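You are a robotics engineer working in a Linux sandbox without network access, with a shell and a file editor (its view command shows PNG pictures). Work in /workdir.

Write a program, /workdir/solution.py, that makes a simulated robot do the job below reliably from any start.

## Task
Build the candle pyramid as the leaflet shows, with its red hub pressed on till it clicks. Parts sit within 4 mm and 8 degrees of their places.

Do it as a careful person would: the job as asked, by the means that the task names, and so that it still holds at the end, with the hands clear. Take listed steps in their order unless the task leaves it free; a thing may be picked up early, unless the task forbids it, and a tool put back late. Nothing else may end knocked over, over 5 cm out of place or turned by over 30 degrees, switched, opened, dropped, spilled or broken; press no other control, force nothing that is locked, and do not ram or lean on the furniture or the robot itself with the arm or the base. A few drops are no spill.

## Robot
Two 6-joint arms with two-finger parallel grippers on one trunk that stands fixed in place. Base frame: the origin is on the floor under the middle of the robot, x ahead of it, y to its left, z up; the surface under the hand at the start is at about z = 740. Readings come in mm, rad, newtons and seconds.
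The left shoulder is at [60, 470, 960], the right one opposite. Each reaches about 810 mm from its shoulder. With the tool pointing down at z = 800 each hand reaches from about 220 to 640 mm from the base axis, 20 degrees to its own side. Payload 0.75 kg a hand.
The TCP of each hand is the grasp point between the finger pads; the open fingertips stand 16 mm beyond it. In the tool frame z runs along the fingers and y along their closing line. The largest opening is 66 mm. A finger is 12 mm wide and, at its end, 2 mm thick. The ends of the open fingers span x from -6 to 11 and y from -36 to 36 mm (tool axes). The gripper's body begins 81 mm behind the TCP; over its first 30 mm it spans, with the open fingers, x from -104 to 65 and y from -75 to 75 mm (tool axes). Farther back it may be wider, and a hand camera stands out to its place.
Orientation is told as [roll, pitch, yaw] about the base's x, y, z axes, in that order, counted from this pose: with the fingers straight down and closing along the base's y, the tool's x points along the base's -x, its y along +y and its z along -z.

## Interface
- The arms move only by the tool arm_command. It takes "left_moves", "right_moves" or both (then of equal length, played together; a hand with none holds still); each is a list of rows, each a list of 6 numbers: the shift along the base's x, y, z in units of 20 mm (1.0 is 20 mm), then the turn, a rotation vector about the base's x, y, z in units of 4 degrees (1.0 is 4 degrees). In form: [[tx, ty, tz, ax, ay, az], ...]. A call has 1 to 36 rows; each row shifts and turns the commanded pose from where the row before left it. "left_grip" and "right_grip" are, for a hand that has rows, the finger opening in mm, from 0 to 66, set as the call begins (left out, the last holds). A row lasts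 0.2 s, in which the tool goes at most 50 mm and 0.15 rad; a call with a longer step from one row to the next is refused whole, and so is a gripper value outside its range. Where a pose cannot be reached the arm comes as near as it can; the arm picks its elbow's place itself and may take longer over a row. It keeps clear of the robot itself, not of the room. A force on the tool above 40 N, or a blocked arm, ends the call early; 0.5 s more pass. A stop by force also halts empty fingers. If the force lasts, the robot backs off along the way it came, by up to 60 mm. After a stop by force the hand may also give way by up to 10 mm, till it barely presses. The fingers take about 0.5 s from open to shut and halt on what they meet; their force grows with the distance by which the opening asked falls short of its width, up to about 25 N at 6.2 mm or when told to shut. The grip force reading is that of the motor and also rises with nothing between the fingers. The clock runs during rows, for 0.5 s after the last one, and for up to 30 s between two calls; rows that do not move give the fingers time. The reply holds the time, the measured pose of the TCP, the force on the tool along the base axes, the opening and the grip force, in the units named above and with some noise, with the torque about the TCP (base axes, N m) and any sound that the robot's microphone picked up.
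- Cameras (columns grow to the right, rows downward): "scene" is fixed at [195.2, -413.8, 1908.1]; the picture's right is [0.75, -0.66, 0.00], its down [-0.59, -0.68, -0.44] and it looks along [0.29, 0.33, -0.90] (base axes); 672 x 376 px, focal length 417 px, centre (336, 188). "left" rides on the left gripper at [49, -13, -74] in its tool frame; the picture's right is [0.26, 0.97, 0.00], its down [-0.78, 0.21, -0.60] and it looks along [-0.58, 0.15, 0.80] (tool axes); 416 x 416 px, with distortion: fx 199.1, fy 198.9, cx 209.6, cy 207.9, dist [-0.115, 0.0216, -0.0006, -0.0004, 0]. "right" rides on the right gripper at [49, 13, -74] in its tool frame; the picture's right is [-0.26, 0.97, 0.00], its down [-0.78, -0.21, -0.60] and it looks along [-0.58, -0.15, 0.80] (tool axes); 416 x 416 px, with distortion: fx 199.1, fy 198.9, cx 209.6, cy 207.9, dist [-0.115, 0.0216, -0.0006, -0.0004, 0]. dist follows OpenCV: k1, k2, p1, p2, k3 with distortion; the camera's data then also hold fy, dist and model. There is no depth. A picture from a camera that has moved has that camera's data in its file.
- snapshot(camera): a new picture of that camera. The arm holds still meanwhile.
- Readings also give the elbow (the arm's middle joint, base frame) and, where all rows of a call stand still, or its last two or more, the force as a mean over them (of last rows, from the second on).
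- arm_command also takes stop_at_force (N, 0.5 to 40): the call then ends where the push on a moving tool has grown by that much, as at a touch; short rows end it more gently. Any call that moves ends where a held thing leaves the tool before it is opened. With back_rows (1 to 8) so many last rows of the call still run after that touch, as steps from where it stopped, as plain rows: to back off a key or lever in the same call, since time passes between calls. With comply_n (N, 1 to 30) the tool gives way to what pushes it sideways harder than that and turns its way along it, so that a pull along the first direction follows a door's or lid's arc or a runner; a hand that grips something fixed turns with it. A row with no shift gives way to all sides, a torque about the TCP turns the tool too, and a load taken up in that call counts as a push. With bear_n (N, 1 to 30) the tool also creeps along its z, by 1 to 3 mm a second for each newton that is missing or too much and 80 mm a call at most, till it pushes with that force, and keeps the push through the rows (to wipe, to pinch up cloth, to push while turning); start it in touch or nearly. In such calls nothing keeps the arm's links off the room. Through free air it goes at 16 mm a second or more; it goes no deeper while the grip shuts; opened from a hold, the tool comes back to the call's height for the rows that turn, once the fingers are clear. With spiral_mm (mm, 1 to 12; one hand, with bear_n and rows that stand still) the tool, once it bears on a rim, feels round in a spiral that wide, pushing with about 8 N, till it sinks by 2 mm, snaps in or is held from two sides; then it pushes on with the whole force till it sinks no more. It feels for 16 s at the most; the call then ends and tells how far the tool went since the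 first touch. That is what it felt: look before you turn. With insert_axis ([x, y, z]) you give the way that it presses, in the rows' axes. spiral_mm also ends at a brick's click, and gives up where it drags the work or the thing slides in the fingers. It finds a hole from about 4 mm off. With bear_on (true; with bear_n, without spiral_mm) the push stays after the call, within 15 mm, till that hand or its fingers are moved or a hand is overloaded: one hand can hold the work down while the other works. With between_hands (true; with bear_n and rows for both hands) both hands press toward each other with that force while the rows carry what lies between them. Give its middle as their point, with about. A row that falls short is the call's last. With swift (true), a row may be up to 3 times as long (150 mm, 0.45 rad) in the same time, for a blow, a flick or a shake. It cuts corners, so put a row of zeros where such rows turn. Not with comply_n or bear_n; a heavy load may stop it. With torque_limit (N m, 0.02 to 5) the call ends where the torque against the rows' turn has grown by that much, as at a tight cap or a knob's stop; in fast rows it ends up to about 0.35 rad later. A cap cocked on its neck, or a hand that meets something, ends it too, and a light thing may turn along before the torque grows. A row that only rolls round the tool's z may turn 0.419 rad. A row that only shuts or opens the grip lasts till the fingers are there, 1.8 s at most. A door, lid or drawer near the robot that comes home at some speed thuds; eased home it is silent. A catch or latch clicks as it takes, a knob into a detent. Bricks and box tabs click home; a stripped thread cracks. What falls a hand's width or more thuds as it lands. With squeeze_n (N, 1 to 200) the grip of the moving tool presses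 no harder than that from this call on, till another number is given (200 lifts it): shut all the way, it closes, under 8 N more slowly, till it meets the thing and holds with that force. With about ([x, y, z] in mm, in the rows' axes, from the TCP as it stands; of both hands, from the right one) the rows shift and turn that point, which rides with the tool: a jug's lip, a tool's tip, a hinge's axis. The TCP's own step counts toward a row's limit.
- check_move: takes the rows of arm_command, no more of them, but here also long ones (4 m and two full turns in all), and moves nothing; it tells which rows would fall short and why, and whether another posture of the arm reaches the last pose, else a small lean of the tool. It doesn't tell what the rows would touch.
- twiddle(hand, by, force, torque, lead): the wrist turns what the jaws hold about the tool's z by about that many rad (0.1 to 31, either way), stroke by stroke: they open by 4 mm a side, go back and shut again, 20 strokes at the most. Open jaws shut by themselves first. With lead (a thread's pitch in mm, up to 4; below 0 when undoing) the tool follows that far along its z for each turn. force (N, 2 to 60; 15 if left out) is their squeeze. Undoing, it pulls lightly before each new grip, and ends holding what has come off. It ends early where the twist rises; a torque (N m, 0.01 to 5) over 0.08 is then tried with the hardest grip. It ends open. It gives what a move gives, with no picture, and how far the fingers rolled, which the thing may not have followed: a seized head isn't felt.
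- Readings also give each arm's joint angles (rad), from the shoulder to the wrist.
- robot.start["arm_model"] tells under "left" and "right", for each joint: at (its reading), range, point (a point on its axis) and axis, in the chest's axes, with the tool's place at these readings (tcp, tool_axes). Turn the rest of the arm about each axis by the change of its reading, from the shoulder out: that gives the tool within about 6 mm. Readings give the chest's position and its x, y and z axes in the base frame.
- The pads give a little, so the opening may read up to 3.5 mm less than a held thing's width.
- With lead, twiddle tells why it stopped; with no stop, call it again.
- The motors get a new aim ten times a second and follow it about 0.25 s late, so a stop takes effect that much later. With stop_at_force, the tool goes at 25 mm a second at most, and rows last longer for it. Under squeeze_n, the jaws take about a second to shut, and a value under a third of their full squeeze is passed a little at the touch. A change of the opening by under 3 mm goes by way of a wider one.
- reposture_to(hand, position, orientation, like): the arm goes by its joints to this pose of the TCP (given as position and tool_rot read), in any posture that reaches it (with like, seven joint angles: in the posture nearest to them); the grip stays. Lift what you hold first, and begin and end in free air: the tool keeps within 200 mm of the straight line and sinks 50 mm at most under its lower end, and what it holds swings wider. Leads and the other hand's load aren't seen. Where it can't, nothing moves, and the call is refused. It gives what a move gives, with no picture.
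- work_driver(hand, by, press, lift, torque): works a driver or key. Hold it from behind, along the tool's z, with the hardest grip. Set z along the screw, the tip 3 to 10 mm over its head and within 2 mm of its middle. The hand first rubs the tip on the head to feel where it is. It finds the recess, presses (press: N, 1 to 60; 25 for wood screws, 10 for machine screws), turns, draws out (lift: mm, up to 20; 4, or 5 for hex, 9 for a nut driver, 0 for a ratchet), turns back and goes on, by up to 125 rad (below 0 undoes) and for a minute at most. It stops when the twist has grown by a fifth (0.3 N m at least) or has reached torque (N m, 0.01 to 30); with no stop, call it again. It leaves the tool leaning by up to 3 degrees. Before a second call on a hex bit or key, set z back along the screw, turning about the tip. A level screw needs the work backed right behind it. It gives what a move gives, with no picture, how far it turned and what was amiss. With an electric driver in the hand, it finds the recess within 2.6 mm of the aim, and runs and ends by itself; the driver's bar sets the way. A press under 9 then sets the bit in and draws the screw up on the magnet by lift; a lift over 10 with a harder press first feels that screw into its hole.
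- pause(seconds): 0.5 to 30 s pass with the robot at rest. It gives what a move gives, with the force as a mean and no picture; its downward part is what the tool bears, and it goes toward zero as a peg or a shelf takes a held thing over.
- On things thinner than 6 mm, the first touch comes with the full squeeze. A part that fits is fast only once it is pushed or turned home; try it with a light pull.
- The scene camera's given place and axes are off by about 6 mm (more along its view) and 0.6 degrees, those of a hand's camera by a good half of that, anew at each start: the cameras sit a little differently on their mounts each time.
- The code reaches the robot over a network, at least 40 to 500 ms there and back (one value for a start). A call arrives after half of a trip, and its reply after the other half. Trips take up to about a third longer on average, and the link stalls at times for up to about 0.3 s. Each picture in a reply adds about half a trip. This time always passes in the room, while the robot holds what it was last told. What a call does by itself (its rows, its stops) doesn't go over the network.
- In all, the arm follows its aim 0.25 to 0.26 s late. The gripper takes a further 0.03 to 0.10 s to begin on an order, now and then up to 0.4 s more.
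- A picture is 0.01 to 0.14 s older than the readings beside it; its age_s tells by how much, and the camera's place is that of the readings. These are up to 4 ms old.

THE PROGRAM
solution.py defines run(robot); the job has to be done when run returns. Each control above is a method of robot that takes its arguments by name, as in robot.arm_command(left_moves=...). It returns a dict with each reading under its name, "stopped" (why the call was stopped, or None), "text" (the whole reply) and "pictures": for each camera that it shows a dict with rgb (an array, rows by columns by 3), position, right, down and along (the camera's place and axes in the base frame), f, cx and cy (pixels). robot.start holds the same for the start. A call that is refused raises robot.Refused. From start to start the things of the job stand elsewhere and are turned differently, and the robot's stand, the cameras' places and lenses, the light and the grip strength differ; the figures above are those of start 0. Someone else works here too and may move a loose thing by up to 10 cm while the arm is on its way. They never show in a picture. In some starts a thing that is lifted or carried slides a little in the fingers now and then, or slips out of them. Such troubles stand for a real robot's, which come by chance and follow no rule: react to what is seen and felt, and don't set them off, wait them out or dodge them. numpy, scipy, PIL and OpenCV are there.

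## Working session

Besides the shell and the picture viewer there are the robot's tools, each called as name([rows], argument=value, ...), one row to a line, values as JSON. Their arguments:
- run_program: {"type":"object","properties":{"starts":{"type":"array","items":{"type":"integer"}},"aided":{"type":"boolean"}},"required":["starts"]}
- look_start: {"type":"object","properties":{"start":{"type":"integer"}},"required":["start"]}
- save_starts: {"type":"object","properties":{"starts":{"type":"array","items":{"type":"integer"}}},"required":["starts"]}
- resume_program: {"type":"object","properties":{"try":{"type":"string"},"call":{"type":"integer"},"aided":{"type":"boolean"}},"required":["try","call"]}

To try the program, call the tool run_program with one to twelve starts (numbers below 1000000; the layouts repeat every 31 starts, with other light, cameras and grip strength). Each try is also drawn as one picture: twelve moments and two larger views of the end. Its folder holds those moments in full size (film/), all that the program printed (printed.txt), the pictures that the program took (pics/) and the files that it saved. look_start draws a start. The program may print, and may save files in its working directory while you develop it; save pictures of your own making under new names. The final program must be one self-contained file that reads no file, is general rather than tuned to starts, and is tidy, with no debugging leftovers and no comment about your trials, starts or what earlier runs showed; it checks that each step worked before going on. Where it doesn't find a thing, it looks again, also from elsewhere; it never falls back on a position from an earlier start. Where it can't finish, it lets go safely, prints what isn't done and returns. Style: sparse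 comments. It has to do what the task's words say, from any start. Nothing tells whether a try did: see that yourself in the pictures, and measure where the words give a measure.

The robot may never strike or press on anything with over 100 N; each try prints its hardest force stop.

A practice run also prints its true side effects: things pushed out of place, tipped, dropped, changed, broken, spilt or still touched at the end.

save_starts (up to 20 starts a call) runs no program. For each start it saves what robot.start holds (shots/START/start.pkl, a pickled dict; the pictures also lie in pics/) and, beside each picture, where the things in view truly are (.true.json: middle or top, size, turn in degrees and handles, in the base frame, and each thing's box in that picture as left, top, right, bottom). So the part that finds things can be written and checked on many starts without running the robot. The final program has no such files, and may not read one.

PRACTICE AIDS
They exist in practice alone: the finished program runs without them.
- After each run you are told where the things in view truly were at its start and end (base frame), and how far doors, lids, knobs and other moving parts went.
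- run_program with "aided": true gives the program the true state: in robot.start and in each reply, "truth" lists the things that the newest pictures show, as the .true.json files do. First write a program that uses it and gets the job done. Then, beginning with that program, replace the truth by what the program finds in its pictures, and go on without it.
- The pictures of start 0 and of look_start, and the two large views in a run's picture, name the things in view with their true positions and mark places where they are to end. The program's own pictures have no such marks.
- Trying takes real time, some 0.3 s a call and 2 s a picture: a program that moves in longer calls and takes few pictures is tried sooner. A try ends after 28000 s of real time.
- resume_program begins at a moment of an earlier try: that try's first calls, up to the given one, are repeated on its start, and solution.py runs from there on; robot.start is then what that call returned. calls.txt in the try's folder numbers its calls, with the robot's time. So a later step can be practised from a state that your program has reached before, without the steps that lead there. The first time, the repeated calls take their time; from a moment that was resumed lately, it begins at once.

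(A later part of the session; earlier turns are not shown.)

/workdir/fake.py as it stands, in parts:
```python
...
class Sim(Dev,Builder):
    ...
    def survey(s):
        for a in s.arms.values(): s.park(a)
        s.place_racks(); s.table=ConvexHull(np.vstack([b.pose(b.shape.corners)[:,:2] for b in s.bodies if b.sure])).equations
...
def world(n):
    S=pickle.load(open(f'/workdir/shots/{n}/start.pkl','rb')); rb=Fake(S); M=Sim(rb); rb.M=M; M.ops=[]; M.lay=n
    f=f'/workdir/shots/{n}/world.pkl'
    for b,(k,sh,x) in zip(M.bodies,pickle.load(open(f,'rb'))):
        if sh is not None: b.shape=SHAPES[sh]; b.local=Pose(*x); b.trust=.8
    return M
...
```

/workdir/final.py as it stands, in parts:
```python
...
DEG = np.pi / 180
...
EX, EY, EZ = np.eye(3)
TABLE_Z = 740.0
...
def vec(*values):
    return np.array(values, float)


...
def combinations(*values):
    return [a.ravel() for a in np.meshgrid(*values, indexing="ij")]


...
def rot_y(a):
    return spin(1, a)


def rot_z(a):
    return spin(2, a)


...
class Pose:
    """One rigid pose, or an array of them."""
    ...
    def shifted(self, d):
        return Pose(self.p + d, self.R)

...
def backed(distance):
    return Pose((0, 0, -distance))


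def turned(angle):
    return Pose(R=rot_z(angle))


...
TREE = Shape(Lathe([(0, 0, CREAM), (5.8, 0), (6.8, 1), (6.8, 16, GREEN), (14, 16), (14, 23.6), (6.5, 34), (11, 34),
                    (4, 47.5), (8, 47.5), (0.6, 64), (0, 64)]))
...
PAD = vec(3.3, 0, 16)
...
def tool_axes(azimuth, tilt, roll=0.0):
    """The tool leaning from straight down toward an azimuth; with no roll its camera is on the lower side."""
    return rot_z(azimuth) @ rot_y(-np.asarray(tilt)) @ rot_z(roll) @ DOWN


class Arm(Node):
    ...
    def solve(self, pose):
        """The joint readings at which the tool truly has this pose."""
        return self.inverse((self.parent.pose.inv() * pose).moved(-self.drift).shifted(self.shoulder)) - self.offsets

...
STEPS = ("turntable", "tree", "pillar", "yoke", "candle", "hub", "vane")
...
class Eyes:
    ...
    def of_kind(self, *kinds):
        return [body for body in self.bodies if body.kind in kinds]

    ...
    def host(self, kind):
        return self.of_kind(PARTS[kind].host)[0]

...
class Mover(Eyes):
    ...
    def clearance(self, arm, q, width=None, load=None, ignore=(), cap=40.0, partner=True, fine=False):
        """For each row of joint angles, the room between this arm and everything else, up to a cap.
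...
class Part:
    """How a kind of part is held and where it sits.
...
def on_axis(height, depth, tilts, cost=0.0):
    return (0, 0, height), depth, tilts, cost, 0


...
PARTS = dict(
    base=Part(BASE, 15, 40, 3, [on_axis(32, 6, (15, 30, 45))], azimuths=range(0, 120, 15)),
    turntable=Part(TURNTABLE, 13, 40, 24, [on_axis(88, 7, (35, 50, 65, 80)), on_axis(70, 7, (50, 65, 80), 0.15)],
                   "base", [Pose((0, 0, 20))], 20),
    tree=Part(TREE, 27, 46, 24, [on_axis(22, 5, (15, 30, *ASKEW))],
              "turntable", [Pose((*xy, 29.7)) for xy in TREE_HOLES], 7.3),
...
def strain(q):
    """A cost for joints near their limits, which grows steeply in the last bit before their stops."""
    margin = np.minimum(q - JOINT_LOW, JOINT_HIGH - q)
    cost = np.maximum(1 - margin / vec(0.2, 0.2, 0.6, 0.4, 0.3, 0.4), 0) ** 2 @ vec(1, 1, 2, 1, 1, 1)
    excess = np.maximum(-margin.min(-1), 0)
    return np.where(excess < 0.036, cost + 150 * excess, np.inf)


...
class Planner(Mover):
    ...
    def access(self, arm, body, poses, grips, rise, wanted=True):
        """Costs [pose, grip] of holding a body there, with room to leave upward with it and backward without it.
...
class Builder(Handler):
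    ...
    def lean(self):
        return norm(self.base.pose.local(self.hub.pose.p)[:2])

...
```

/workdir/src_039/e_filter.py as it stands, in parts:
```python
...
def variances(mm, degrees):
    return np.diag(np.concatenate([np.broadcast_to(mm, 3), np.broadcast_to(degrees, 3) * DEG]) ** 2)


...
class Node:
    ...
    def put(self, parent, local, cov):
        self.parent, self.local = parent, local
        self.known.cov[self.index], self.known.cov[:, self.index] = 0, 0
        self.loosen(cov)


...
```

View /workdir/v/b.png

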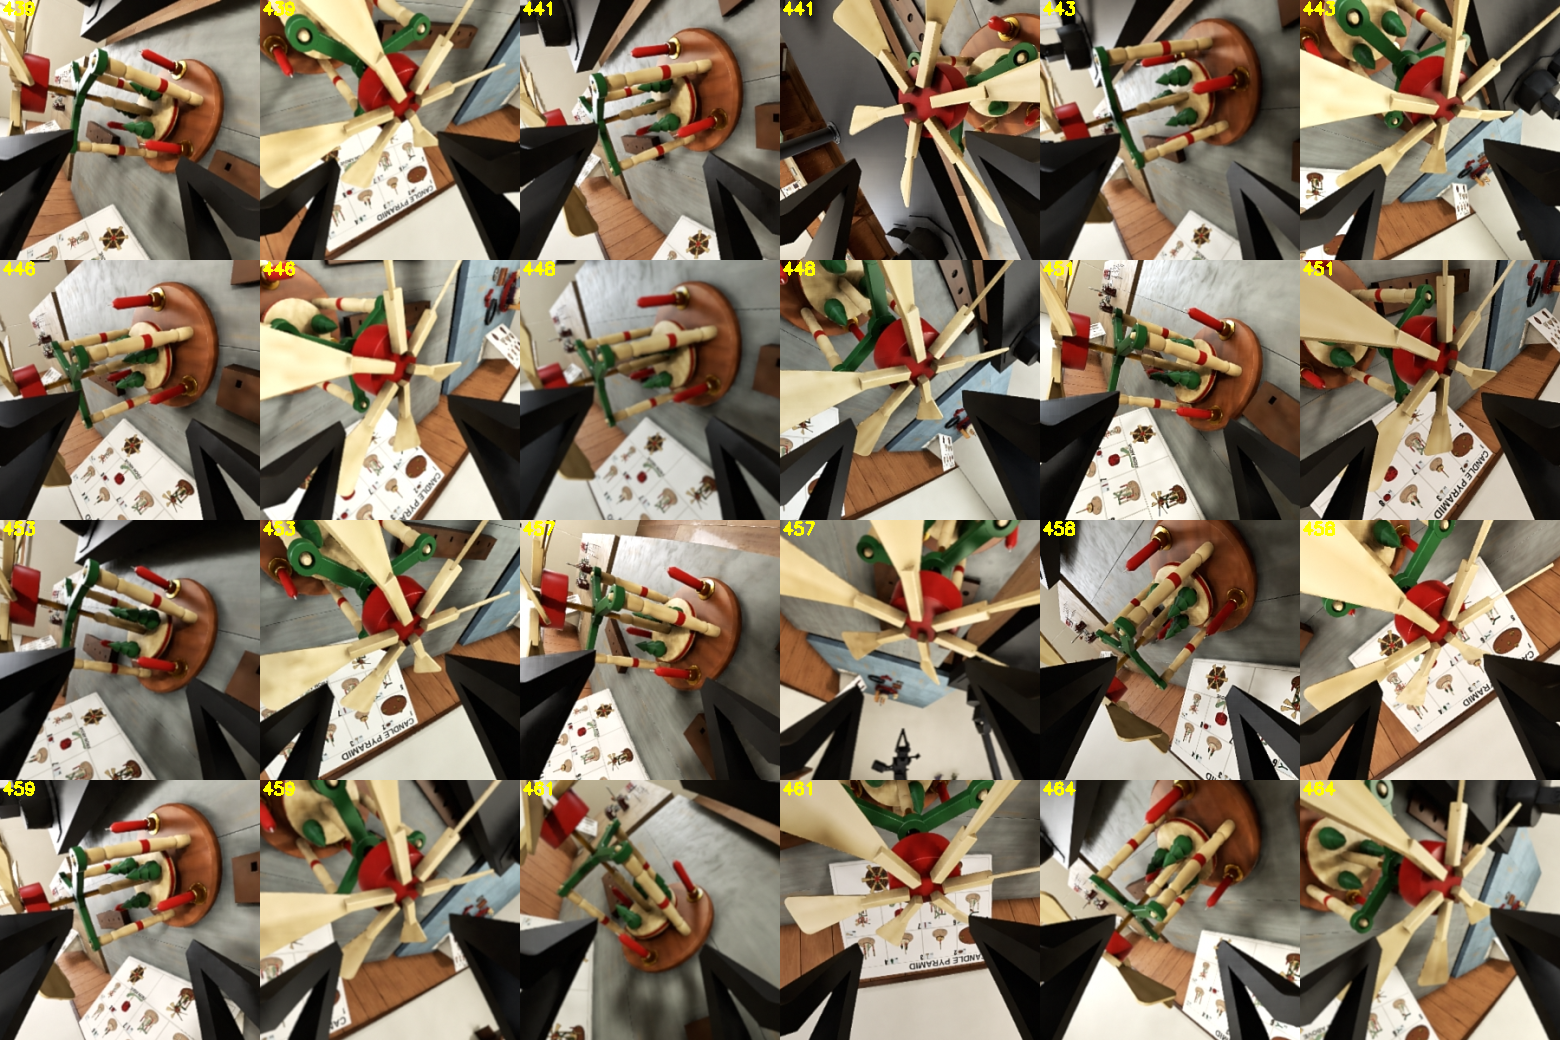

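```bash
cd /workdir && cat devrun.py; cat ed.py; wc -l fake.py; sed -n 1,60p fake.py | cut -c1-220; grep -n "class Node" -A48 src/e_filter.py; grep -n "^STEPS\|^ROTOR\|^COUNTS\|^LANDMARKS\|^TABLE_Z\|def tool_axes" -A1 src/*.py
```

```text
from dev import *
import traceback,contextlib,re
def slim(r):
    r=dict(r)
    if r.get('pictures'): r['pictures']={n:{k:v for k,v in d.items() if k!='rgb'} for n,d in r['pictures'].items()}
    return r
class Logged:
    def __init__(s,rb):
        s.rb=rb; s.truth=None; s.start=rb.start; s.Refused=rb.Refused; s.n=0; s.f=open('log.pks','wb'); s.put(('start',None,slim(rb.start)))
    def put(s,x): pickle.dump(x,s.f); s.f.flush()
    def __getattr__(s,n):
        def f(**k):
            if s.n>1450: raise RuntimeError('call cap')
            r=getattr(s.rb,n)(**k); s.n+=1; s.truth=r.get('truth') or s.truth; s.put((n,k,slim(r))); return r
        return f
def pr(P): return (np.array(P.p),np.array(P.R))
class Dev:
    "mixin: records the estimate after each picture"
    def record(s,pic):
        s.robot.put(('pic',s.robot.n,dict(name=pic.name,pose=pr(pic.pose),white=pic.white,tag=getattr(s,'tag',''),
            bodies=[(b.kind,SHAPES.index(b.shape) if b.shape in SHAPES else None,pr(b.pose),b.lost,getattr(b.parent,'name',getattr(b.parent,'kind',None))) for b in s.bodies],
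            arms={k:(pr(a.pose),a.width,a.q) for k,a in s.arms.items()},
            fits={(s.bodies.index(b) if b in s.bodies else b.name):(f.count,f.support,getattr(f,'surprise',-1),pr(f.pose),f.outline.flat.astype('f4') if f.count else None) for b,f in pic.fits.items()})))
    def study(s,pic,*a,**k):
        super().study(pic,*a,**k); s.record(pic)
    def discover(s,pic,*a,**k):
        was=[pic.fits.get(b) for b in s.bodies]; t=time.process_time(); super().discover(pic,*a,**k); s.record(pic)
        print(s.robot.n,pic.name,'discover %.1fs'%(time.process_time()-t),[(b.kind,RESTS.index(pic.fits[b].rest),*b.pose.p[:2].round().astype(int).tolist(),round(float(pic.fits[b].support),2)) for b,w in zip(s.bodies,was) if pic.fits.get(b) is not w and hasattr(pic.fits[b],'rest')],'unsure',' '.join(b.kind[:2]+'%.1f'%b.trust*bool(b.shape) for b in s.bodies if not b.sure))
    def save(s,name):
        d=dict(s.__dict__,n=s.robot.n+s.__dict__.get('n0',0)); d.pop('robot'); Pk(open(name,'wb')).dump(d)
    def checkpoint(s):
        n=s.robot.n+s.__dict__.get('n0',0); s.save(f'ck_{n}.pkl'); print('== checkpoint',n,'t=%.0f'%s.last['time'],'cpu %.0f'%time.process_time())
    def log(s,*a):
        print(s.robot.n,*[x/U6 if getattr(x,'shape',0)==(6,) else round(float(x),2) if isinstance(x,float) else x for x in a])
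    def report(s,arm,host,seat,what):
        b=arm.held; X=(host.pose*seat).inv()*b.pose; J=s.known.relative(host,b); sg=np.sqrt(np.diag(J@s.known.cov@J.T))[:3]
        T=getattr(s.robot,'truth',None) or []; T=T.get('things',[]) if isinstance(T,dict) else T
        def off(b):
            c=b.pose(b.shape.centre); d=[np.array(t['centre'])-c for t in T if b.kind in t['name'].split()[-1]]
            return min(d,key=norm) if d else None
        g,g0=off(b),off(s.base)
        if g is not None and g0 is not None and 2.2<norm(g-g0)<40: what+=' OFF%s'%(g-g0).round(0)
        s.log(what,X.p.round(1),'tilt',(X.R[:2,2]/DEG).round(1),*['yaw %.1f'%(heading(X.R[:,0])/DEG)]*(b.kind in('yoke','vane')),'sig %.1f'%sg.max(),'Fz',arm.force[2],s.fitnote,s.hear())
        s.fitnote=''
    fitnote=''
    def reach(s,arm,goal,tolerance=0.8,point=(0,0,0),*a,**k):
        s.errs=[]; s.want=goal(point),point; super().reach(arm,goal,tolerance,point,*a,**k); s.fitnote+=' e'+'>'.join('%.1f'%e for e in s.errs); s.want=None
    want=None
    def slide(s,arm,*a,**k):
        r=super().slide(arm,*a,**k)
        if s.want: s.errs.append(norm(arm.pose(s.want[1])-s.want[0]))
        return r
    def hear(s):
        r=s.last; ks=[k for k in r if not k.startswith(('left','right','chest')) and k not in ('stopped','text','truth','pictures','time','taken','arm_model','stops so far')]
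        return ' '.join('%s=%r'%(k,r[k]) for k in ks)+' '.join(l for l in r['text'].split('\n') if re.search('click|thud|sound|heard|crack',l))+(str(r['stopped']) if r['stopped'] else '')
    def look(s,name,*a,**k):
        p=super().look(name,*a,**k); s.fitnote=s.fitnote[-45:]+' %s:'%name[0].upper()+','.join('%s%d/%d'%(getattr(b,'kind','f')[:2],f.count,f.support*100) for b,f in p.fits.items() if f.count)[:60]; return p
    def call(s,c,**k):
        r=super().call(c,**k); h=s.hear()
        if h or 'out of reach' in r['text']: s.log('!!',h,'OUT OF REACH'*('out of reach' in r['text']))
        return r
def shared():
    return SHAPES+[x for p in PARTS.values() for x in p.seats]
class Pk(pickle.Pickler):
    def persistent_id(s,o):
        if isinstance(o,(Shape,Pose)):
            for i,x in enumerate(shared()):
                if x is o: return i
class Un(pickle.Unpickler):
    def persistent_load(s,i): return shared()[i]
    def find_class(s,m,n): return OSError if n=='Refused' else super().find_class(m,n)
def load(name,cls,robot=None):
    M=object.__new__(type('D',(Dev,cls),{})); M.__dict__.update(Un(open(name,'rb')).load()); M.robot=robot or type('R',(),dict(n=0,put=lambda *a:0))(); M.n0=M.n; M.mishaps=(Trouble,getattr(robot,'Refused',OSError),ValueError,IndexError); return M
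def main(f,cls,resume=None):
    def run(robot):
        rb=Logged(robot); out=sys.stdout; t=time.process_time()
        with contextlib.redirect_stdout(open('out.txt','w',buffering=1)):
            try:
                if resume:
                    M=load(glob.glob('/workdir/runs/'+resume)[0],cls,rb); print('resume gap',[norm(np.array(robot.start[h+'_position'])-M.last[h+'_position']) for h in HANDS])
                else: M=type('D',(Dev,cls),{})(rb)
                f(M)
            except Exception: traceback.print_exc(file=sys.stdout); print(traceback.format_exc()[-100:],file=out)
            print('cpu',time.process_time()-t,'calls',rb.n)
    return run
def sub(f,a,b):
    f='/workdir/'+f; s=open(f).read(); assert s.count(a)==1,(f,s.count(a),a); open(f,'w').write(s.replace(a,b))
65 fake.py
"fake.py layouts...: the whole job with a perfect kinematic robot and no pictures"
from devrun import *
import types
class Fake:
    class Refused(Exception): pass
    def __init__(s,start): s.start=start; s.n=0; s.t=0; s.r=dict(start,stopped=None,text=''); s.truth=None
    def put(s,x): pass
    def arm_command(s,**k):
        s.n+=1; M=s.M
        for h in HANDS:
            if h+'_moves' in k:
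                a=M.arms[h]; s.t+=.2*len(k[h+'_moves'])+.9; assert len(k[h+'_moves'])<=36
                q=a.aim-a.sag-a.way*a.friction if np.abs(k[h+'_moves']).any() else a.q
                s.r[h+'_joint angles']=np.insert(q,2,0)
                if h+'_grip' in k: s.r[h+'_width']=k[h+'_grip'] or (4.6 if M.want_kind=='vane' and M.tab else PARTS[M.want_kind].thickness)*('squeeze_n' in k)
        s.r['heard']='snap' if M.want_kind=='hub' and M.tag.startswith('set') and M.heard_ok() else None; s.r['time']=s.t
        return dict(s.r)
import dev; dev.rack_rise=lambda *a:False
class Sim(Dev,Builder):
    want_kind=None; tag=''; pics=0
    def heard_ok(s): b=s.of_kind('hub')[0]; return s.rotor.pose.local(b.pose.p)[2]<196
    def pick(s,arm,body,grip): s.want_kind=body.kind; s.ops.append(arm.name[0].upper()+body.kind[:2]); super().pick(arm,body,grip)
    tab=False
    def clasp(s,arm,body,grip): s.tab=grip.R[2,2]>.55; s.ops[-1]+='*'*bool(body.kind=='vane' and abs(grip.R[1,1])<.999); return super().clasp(arm,body,grip)
    def hand_over(s,a): s.ops.append('HAND'); super().hand_over(a)
    def turn_rotor(s,a): s.ops.append('T%d'%round(a/DEG)); s.want_kind='turntable'; super().turn_rotor(a)
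    def put_down(s,a,p): s.ops.append('down'); super().put_down(a,p)
    def look(s,*a): s.pics+=1; return types.SimpleNamespace(fits={})
    def discover(s,*a): pass
    def survey(s):
        for a in s.arms.values(): s.park(a)
        s.place_racks(); s.table=ConvexHull(np.vstack([b.pose(b.shape.corners)[:,:2] for b in s.bodies if b.sure])).equations
    def shove(s,arm,body,*a): z0=body.local.p[2]; s.ops.append('SHOVE'+arm.name[0]); s.want_kind='vane'; super().shove(arm,body,*a); body.local=Pose((*body.local.p[:2],z0),body.local.R); body.trust=.8
    def search(s,bodies,*a):
        for b in bodies: b.trust=.8
    def checkpoint(s):
        d=dict(s.__dict__,n=0); d.pop('robot'); d.pop('survey',0); d['r']=s.robot.r; Pk(open(f'/tmp/fk_{s.lay}_{len(s.ops)}.pkl','wb')).dump(d)
    def report(s,*a): pass
    def push(s,arm,seat,goal,wobble):
        h=(s.host(arm.held.kind).pose*seat).local((goal*arm.held.local).p)[2]
        return super().push(arm,seat,goal.shifted(EZ*max(-h,0)),wobble)
    def route(s,arm,goal,*a):
        r=super().route(arm,goal,*a)
        if not r and V:
            print('NOWAY',s.tag,arm.name,'held' if arm.held else '',[f.name for f in traceback.extract_stack()[-5:-1]],arm.q,goal,s.clearance(arm,np.array([arm.q,goal])),arm.pose.p.round(),arm.pose_at(goal).p.round(),'ot
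            d=dict(s.__dict__,n=0,goal=goal,armname=arm.name); d.pop('robot'); d.pop('survey',0); d['r']=s.robot.r; Pk(open(f'/tmp/nw_{s.lay}_{s.robot.n}.pkl','wb')).dump(d)
        return r
    def hear(s): return ''
    def log(s,*a):
        if V: Dev.log(s,*a)
def world(n):
    S=pickle.load(open(f'/workdir/shots/{n}/start.pkl','rb')); rb=Fake(S); M=Sim(rb); rb.M=M; M.ops=[]; M.lay=n
    f=f'/workdir/shots/{n}/world.pkl'
    for b,(k,sh,x) in zip(M.bodies,pickle.load(open(f,'rb'))):
        if sh is not None: b.shape=SHAPES[sh]; b.local=Pose(*x); b.trust=.8
    return M
def again(n,k):
    M=object.__new__(Sim); M.__dict__.update(Un(open(f'/tmp/fk_{n}_{k}.pkl','rb')).load()); M.robot=Fake(M.r); M.robot.M=M; M.survey=lambda:0; return M
V=os.environ.get('V')
if __name__=='__main__':
52:class Node:
53-    """Something whose pose relative to its parent is estimated."""
54-
55-    def __init__(self, known, local, cov, parent=None):
56-        self.known, self.local, self.parent = known, local, parent
57-        self.index = known.add(self, cov)
58-
59-    @property
60-    def pose(self):
61-        return self.parent.pose * self.local if self.parent else self.local
62-
63-    def own_slopes(self):
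64-        return np.eye(6)
65-
66-    def slopes(self):
67-        if self.parent:
68-            R = self.parent.pose.R
69-            slopes = lever(R @ self.local.p) @ self.parent.slopes()
70-        else:
71-            R, slopes = np.eye(3), np.zeros((6, len(self.known.cov)))
72-        slopes[:, self.index] += in_axes(R) @ self.own_slopes()
73-        return slopes
74-
75-    def correct(self, change):
76-        self.local = self.local.moved(change)
77-
78-    def loosen(self, cov):
79-        self.known.cov[self.index, self.index] += cov
80-
81-    def put(self, parent, local, cov):
82-        self.parent, self.local = parent, local
83-        self.known.cov[self.index], self.known.cov[:, self.index] = 0, 0
84-        self.loosen(cov)
85-
86-
87-# ---------------------------------------------------------------- the arms
88-
89-JOINT_LOW = vec(-3.0, -1.75, 0.45, -2.95, 0.25, -2.95)
90-JOINT_HIGH = vec(3.0, 1.17, 3.0, 2.95, 2.12, 2.95)
91-UPPER_ARM, FOREARM, HAND = vec(59.55, 0, 300), 300.0, 199.8
92-DOWN = np.diag([-1.0, 1, -1])
93-MOUNTS = {"left": Pose((48.85, -13.1, -73.3), rot(vec(-31.13, -23.98, 72.5) * DEG)),
94-          "right": Pose((48.2, 12.6, -74.1), rot(vec(-25.68, -33.38, 100.85) * DEG))}
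95-
96-
97-def tool_axes(azimuth, tilt, roll=0.0):
98-    """The tool leaning from straight down toward an azimuth; with no roll its camera is on the lower side."""
99-    return rot_z(azimuth) @ rot_y(-np.asarray(tilt)) @ rot_z(roll) @ DOWN
100-
src/a_math.py:18:TABLE_Z = 740.0
src/a_math.py-19-HANDS = ("left", "right")
--
src/e_filter.py:97:def tool_axes(azimuth, tilt, roll=0.0):
src/e_filter.py-98-    """The tool leaning from straight down toward an azimuth; with no roll its camera is on the lower side."""
--
src/f_detect.py:117:COUNTS = dict(base=1, leaflet=1, yoke=1, hub=1, turntable=1, rack=3, pillar=3, tree=3, candle=3, vane=6)
src/f_detect.py:118:STEPS = ("turntable", "tree", "pillar", "yoke", "candle", "hub", "vane")
src/f_detect.py:119:ROTOR = ("turntable", "tree", "hub", "vane")
src/f_detect.py:120:LANDMARKS = ("base", "leaflet", "yoke", "hub", "turntable", "rack")
src/f_detect.py-121-
--
src/i_plan.py:6:ROTOR_TURNS = sorted(np.arange(-160, 181, 20) * DEG, key=abs)
src/i_plan.py-7-
```

```bash
cd /workdir && grep -n "^class Fit" -A75 src/d_vision.py; sed -n 101,150p src/e_filter.py; cat dev.py | head -20; cat > t110.py <<'E'
from fake import *
import dev
def built(M,x,y,yaw,ryaw=0):
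    M.base.put(None,Pose((x,y,TABLE_Z),rot_z(yaw*DEG)),variances(1,1))
    for k in STEPS:
        for b,s in zip(M.of_kind(k),PARTS[k].seats):
            b.put(M.host(k),s,variances(.5,.5)); b.seat=s; b.trust=.8
    M.rotor.local=turned(ryaw*DEG)*M.rotor.local
if __name__=='__main__':
    M=world(27); M.survey(); tree=M.of_kind('tree')[0]; old=PARTS['tree']
    T=(45,60,70,80,90,100)
    cands=dict(low=Part(TREE,27,40,24,[on_axis(22,3,T)]),mid=Part(TREE,21,34,24,[on_axis(36,3,T)]),top=Part(TREE,15,28,24,[on_axis(49,3,T)]))
    for site in ((425,-88,-88),(340,42,1),(489,-70,31)):
      for name,part in cands.items():
        t0=time.time(); out=[]
        for az in (0,90,180,270):
            row=''
            for ry in range(0,360,20):
                PARTS['tree']=old; built(M,*site,ry); PARTS['tree']=part
                tip=Pose((0,0,2),rot_z(az*DEG)@rot_y(18*DEG)@rot_z(-az*DEG)); up=tree.pose; best=np.inf
                for arm in M.arms.values():
                    cost=np.zeros((24,len(part.costs)))
                    for pose in (up,up*tip): cost=cost+M.access(arm,tree,pose*part.turns,part.grips,1,np.isfinite(cost))/2
                    best=min(best,cost.min())
                row+='.' if best>99 else str(min(int(best),9))
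            out.append(row)
        print(site,name,*out,'%.1fs'%(time.time()-t0))
E
timeout 170 python t110.py
```

```text
250:class Fit:
251-    """One solid of a scene fitted to a picture; `spread` is the covariance of its pose relative to the camera."""
252-
253-    def __init__(self, pic, scene, index, spread):
254-        scene = list(scene)
255-        shape, start = scene[index]
256-        self.pose, self.count, self.support = start, 0, 0.0
257-        outline = Outline(pic, scene, index)
258-        if len(outline.points) < 8:
259-            return
260-        slopes = outline.misfit(pic.pose, start, pic.f[0], 1)[2]
261-        self.doubt = doubt = np.sqrt(((slopes @ spread) * slopes).sum(1).mean())
262-        stages = [None, 7, 4, 2] if doubt > 2.5 else [6, 3, 2] if doubt > 1.2 else [3, 2]
263-        prior, drawn = np.linalg.inv(spread), start
264-        for reach in stages:
265-            if norm(self.pose(shape.corners[::5]) - drawn(shape.corners[::5]), axis=1).max() > 0.8:
266-                scene[index], drawn = (shape, self.pose), self.pose
267-                outline = Outline(pic, scene, index)
268-                if len(outline.points) < 8:
269-                    return
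270-            if reach:
271-                outline.search(pic, reach)
272-            else:
273-                outline.slide(pic, min(4.5 * doubt, 70))
274-            for k in range(4 if reach else 2):
275-                scale = max(0.8, reach / (1.2 + k)) if reach else 200
276-                r, w, slopes = outline.misfit(pic.pose, self.pose, pic.f[0], scale)
277-                w = w * (4 / max(1, reach - 2) if reach else 0.05)
278-                # Blur and lighting widen or narrow a whole outline a little; that offset is left free.
279-                common, total = slopes.T @ w, w.sum() + 30
280-                self.weight = slopes.T * w @ slopes - np.outer(common, common) / total
281-                self.pull = common * (w @ r) / total - slopes.T @ (w * r)
282-                step = np.linalg.solve(self.weight + prior, self.pull - prior @ start.twist_to(self.pose))
283-                self.pose, self.pull = self.pose.moved(step), self.pull - self.weight @ step
284-        borne_out = (w > 0) & (np.abs(r) < 1)
285-        self.outline, self.count = outline, int((borne_out | ~outline.unlit).sum())
286-        self.support = borne_out.sum() / max(self.count, 0.6 * len(r))
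287-
288-    @property
289-    def evidence(self):
290-        """How much the picture speaks for (above 0) or against the solid being here."""
291-        return (self.support - 0.62) * np.clip((self.count - 10) / 30, 0, 1)

class Arm(Node):
    """The tool's true pose: the read joint angles plus offsets, on a stand of its own, plus a small drift."""
    DRIFT, SAG = variances(0.8, 0.15), vec(0, -0.004, -0.015, 0, 0, 0)

    def __init__(self, known, name, reading):
        self.name, self.sign = name, -1 if name == "left" else 1
        self.shoulder = vec(60, -470 * self.sign, 960)
        self.offsets, self.drift = np.zeros(6), np.zeros(6)
        self.q = self.joints_in(reading)
        cov = np.diag(np.concatenate([(vec(1, 1.2, 1.2, 2.5, 2.5, 2.5) * DEG) ** 2, np.diag(self.DRIFT)]))
        super().__init__(known, None, cov, Node(known, Pose(self.shoulder), variances(5, 0.35)))
        self.camera = Node(known, MOUNTS[name], variances(3, 0.35), self)
        self.held, self.held_width, self.balked = None, 0.0, []
        self.ready = self.inverse(Pose((330, -500 * self.sign, 1080), tool_axes(0.0, 0.2)))
        # The command leads each joint by its sag, and by its friction in the direction of travel.
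        self.sag, self.friction = self.SAG.copy(), vec(0.005, 0.014, 0.008, 0.002, 0.003, 0.002)
        self.lead_cov = np.tile(np.diag([0.008, 0.002]) ** 2, (3, 1, 1))
        self.aim, self.way = self.q + self.sag, np.zeros(6)
        self.command = Pose(self.read_pose(self.aim).p, DOWN)
        self.read(reading)

    def links(self, q):
        """Joint frames, elbow, wrist and tool, from the shoulder."""
        q = np.moveaxis(q, -1, 0)
        frames = [rot_z(self.sign * q[0])]
        for axis, angle in ((1, q[1]), (1, q[2]), (2, self.sign * q[3]), (1, q[4]), (2, self.sign * q[5])):
            frames.append(frames[-1] @ spin(axis, angle))
        elbow = frames[1] @ UPPER_ARM
        wrist = elbow + frames[2][..., 2] * FOREARM
        return frames, elbow, wrist, Pose(wrist + frames[5][..., 2] * HAND, frames[5])

    def read_pose(self, q):
        return self.links(q)[3].shifted(self.shoulder)

    def inverse(self, pose):
        x, y, z = np.moveaxis(pose.p - pose.R[..., 2] * HAND - self.shoulder, -1, 0)
        r, upper, kink = np.hypot(x, y), norm(UPPER_ARM), np.arctan2(UPPER_ARM[0], UPPER_ARM[2])
        bend = np.arccos(np.clip((r * r + z * z - upper ** 2 - FOREARM ** 2) / (2 * upper * FOREARM), -1, 1))
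        swing = np.arctan2(y, x)
        lean = np.arctan2(r, z) - np.arctan2(FOREARM * np.sin(bend), upper + FOREARM * np.cos(bend)) - kink
        M = (rot_z(swing) @ rot_y(lean + bend + kink)).swapaxes(-1, -2) @ pose.R
        return np.stack([self.sign * swing, lean, bend + kink, self.sign * np.arctan2(M[..., 1, 2], M[..., 0, 2]),
                         np.arccos(np.clip(M[..., 2, 2], -1, 1)),
                         self.sign * np.arctan2(M[..., 2, 1], -M[..., 2, 0])], -1)

    def solve(self, pose):
        """The joint readings at which the tool truly has this pose."""
        return self.inverse((self.parent.pose.inv() * pose).moved(-self.drift).shifted(self.shoulder)) - self.offsets

import os,pickle,glob,json,sys,time
os.environ['OMP_NUM_THREADS']=os.environ['OPENBLAS_NUM_THREADS']='1'
for _f in sorted(glob.glob('/workdir/src/*.py')): exec(compile(open(_f).read(),_f,'exec'))
from mont import mont
np.set_printoptions(precision=2,suppress=True,linewidth=200)
NAMES='TABLE WOOD DARK BRASS CREAM RED GREEN RACK BLACK PALE ANY'.split()
PAL=np.array([(128,128,128),(40,100,220),(255,0,255),(0,200,255),(170,255,255),(0,0,255),(0,200,0),(30,40,100),(0,0,0),(255,255,255),(255,128,0)],np.uint8)
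def rough_table():
    axis=((np.arange(LEVELS)+0.5)/LEVELS)**2*2.8
    x=colour_features(np.stack(np.meshgrid(axis,axis,axis,indexing='ij'),-1).reshape(-1,3))
    G=[(TABLE,(0,0,-.1),(.13,.13,.4)),(WOOD,(1.15,-.8,-.45),(.25,.35,.3)),(DARK,(.5,-.3,-1.9),(.6,.5,.5)),(BRASS,(.6,-2.2,-.5),(.4,.8,.7)),(CREAM,(.15,-.55,.3),(.15,.25,.25)),
       (RED,(3,-.2,-.8),(.8,.5,.5)),(GREEN,(-1.1,-1,-.8),(.5,.5,.5)),(RACK,(1,-.6,-1.2),(.3,.35,.35)),(BLACK,(0,0,-2),(.25,.25,.7)),(PALE,(0,0,.55),(.15,.15,.15))]
    P=np.zeros((len(x),10))
    for m,mu,s in G: P[:,m]=(1+(((x-mu)/s)**2).sum(1)/6)**-4.5/np.prod(s)**.5
    P/=P.sum(1,keepdims=True)
    P[:,DARK]=P[:,BLACK]=P[:,DARK]+P[:,BLACK]
    return P.astype(np.float32)
def snaps(f):
    "list of (picture, last reading) from an exploration log"
    L=pickle.load(open(f,'rb')); out=[]; r=L[0][2]
(425, -88, -88) low .................. .................. .................. .................. 2.9s
(425, -88, -88) mid .................. .................. .................. .................. 3.2s
(425, -88, -88) top 5..5.............. ..5...5........... .................. ...5.............. 3.4s
(340, 42, 1) low .................. .................. .................. .................. 3.1s
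(340, 42, 1) mid .................. .................. .................. .................. 3.3s
(340, 42, 1) top ............5..5.. ..6.........5.5... .................. ...............5.. 3.7s
(489, -70, 31) low .................. .................. .................. .................. 2.6s
(489, -70, 31) mid .................. .................. .................. .................. 2.8s
(489, -70, 31) top ......5..5.....6.. ......5.5......... .................. .........5.....5.. 3.2s
```

```bash
cd /workdir && cat > t111.py <<'E'
from t110 import *
M=world(27); M.survey(); tree=M.of_kind('tree')[0]
def tryit(arm,az,h,opening,depth,rolls,rigid):
    up=tree.pose; tip=Pose((0,0,2),rot_z(az*DEG)@rot_y(18*DEG)@rot_z(-az*DEG)); lean=up*tip
    a,t,r=combinations(np.arange(0,360,10)*DEG,vec(50,60,70,80,90,100)*DEG,rolls)
    first=Pose(lean((0,0,h))+0*a[:,None],tool_axes(a,t,r))*Pose(depth*EZ-PAD)
    last=first.shifted(up((0,0,h))-lean((0,0,h)))
    st=[(first,opening),(last,opening),(first*backed(20),opening),(last*backed(20),opening),(first*backed(45),opening),(last*backed(45),opening),(last,0)]
    q=np.array([arm.solve(s) for s,_ in st]); cost=np.where((np.ptp(q,axis=0)<.9).all(-1),strain(q).max(0),np.inf); room=np.full(len(a),12.)
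    for qq,(_,w) in zip(q,st):
        ok=np.isfinite(cost)&(room>3)
        if ok.any(): room[ok]=np.minimum(room[ok],M.clearance(arm,qq[ok],w,False,[tree]+M.of_kind('candle')*(w==0),12,False,True))
    room[~np.isfinite(cost)]=0; k=room.argmax(); return room[k],t[k]/DEG,r[k]/DEG
import collections
site=((425,-88,-88),(340,42,1))[int(sys.argv[1])]
for cfg in ((49,26,3,vec(0,np.pi),0),(49,26,3,np.arange(8)*np.pi/4,0),(54,20,3,np.arange(8)*np.pi/4,0),(36,32,3,np.arange(8)*np.pi/4,0)):
    t0=time.time(); out=[]; C=collections.Counter()
    for az in (0,90,180,270):
        row=''
        for ry in range(0,360,20):
            built(M,*site,ry); b=max(tryit(arm,az,*cfg) for arm in M.arms.values()); row+='.' if b[0]<3 else str(min(int(b[0]),9))
            if b[0]>3: C[int(round(b[1])),int(b[2])]+=1
        out.append(row)
    print(site,cfg[:3],len(cfg[3]),*out,'%.1fs'%(time.time()-t0),C.most_common(5))
E
(timeout 100 python t111.py 0 & timeout 100 python t111.py 1; wait)
```

```text
(425, -88, -88) (49, 26, 3) 2 6978..69....35.4.. 89.7.385...634.... 8979..89....65.6.. 59.96.593...54.633 3.8s [((60, 180), 19), ((50, 180), 15), ((70, 180), 5)]
(425, -88, -88) (49, 26, 3) 8 999933699944999734 8987.38993.6458..4 8989..8999.36986.3 59797.59686.577643 13.6s [((60, 180), 13), ((70, 135), 10), ((70, 315), 9), ((70, 45), 6), ((50, 180), 6)]
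(425, -88, -88) (54, 20, 3) 8 998934899954698664 9867459873.6586.36 9977..8999338973.3 59999459475.586644 13.7s [((60, 180), 14), ((70, 315), 9), ((70, 135), 8), ((70, 180), 8), ((50, 180), 6)]
(425, -88, -88) (36, 32, 3) 8 999985899935898885 9889.59987.87985.7 99994.999943699743 69898.69896.89887. 12.3s [((70, 315), 11), ((50, 180), 10), ((60, 135), 9), ((60, 180), 8), ((60, 225), 6)]
(340, 42, 1) (49, 26, 3) 2 696.........6988.. 98.........99837.3 9964........9989.. 58.4........584993 4.2s [((60, 180), 19), ((70, 180), 9), ((50, 180), 3), ((90, 0), 1)]
(340, 42, 1) (49, 26, 3) 8 69994.45...499996. 997....5..39999736 9989.34....499993. 58776..43...598993 16.6s [((60, 180), 11), ((70, 135), 8), ((70, 180), 5), ((70, 90), 3), ((70, 270), 3)]
(340, 42, 1) (54, 20, 3) 8 69994.78...5999965 996.......59998755 7997..4.....99993. 69486..43...697996 15.9s [((60, 180), 13), ((70, 135), 12), ((70, 180), 8), ((70, 90), 3), ((80, 315), 3)]
(340, 42, 1) (36, 32, 3) 8 79997.54...6999976 7997...3...9999839 89995......499995. 79896...3...79899. 14.7s [((60, 135), 11), ((50, 180), 9), ((60, 225), 5), ((60, 180), 5), ((70, 45), 5)]
```

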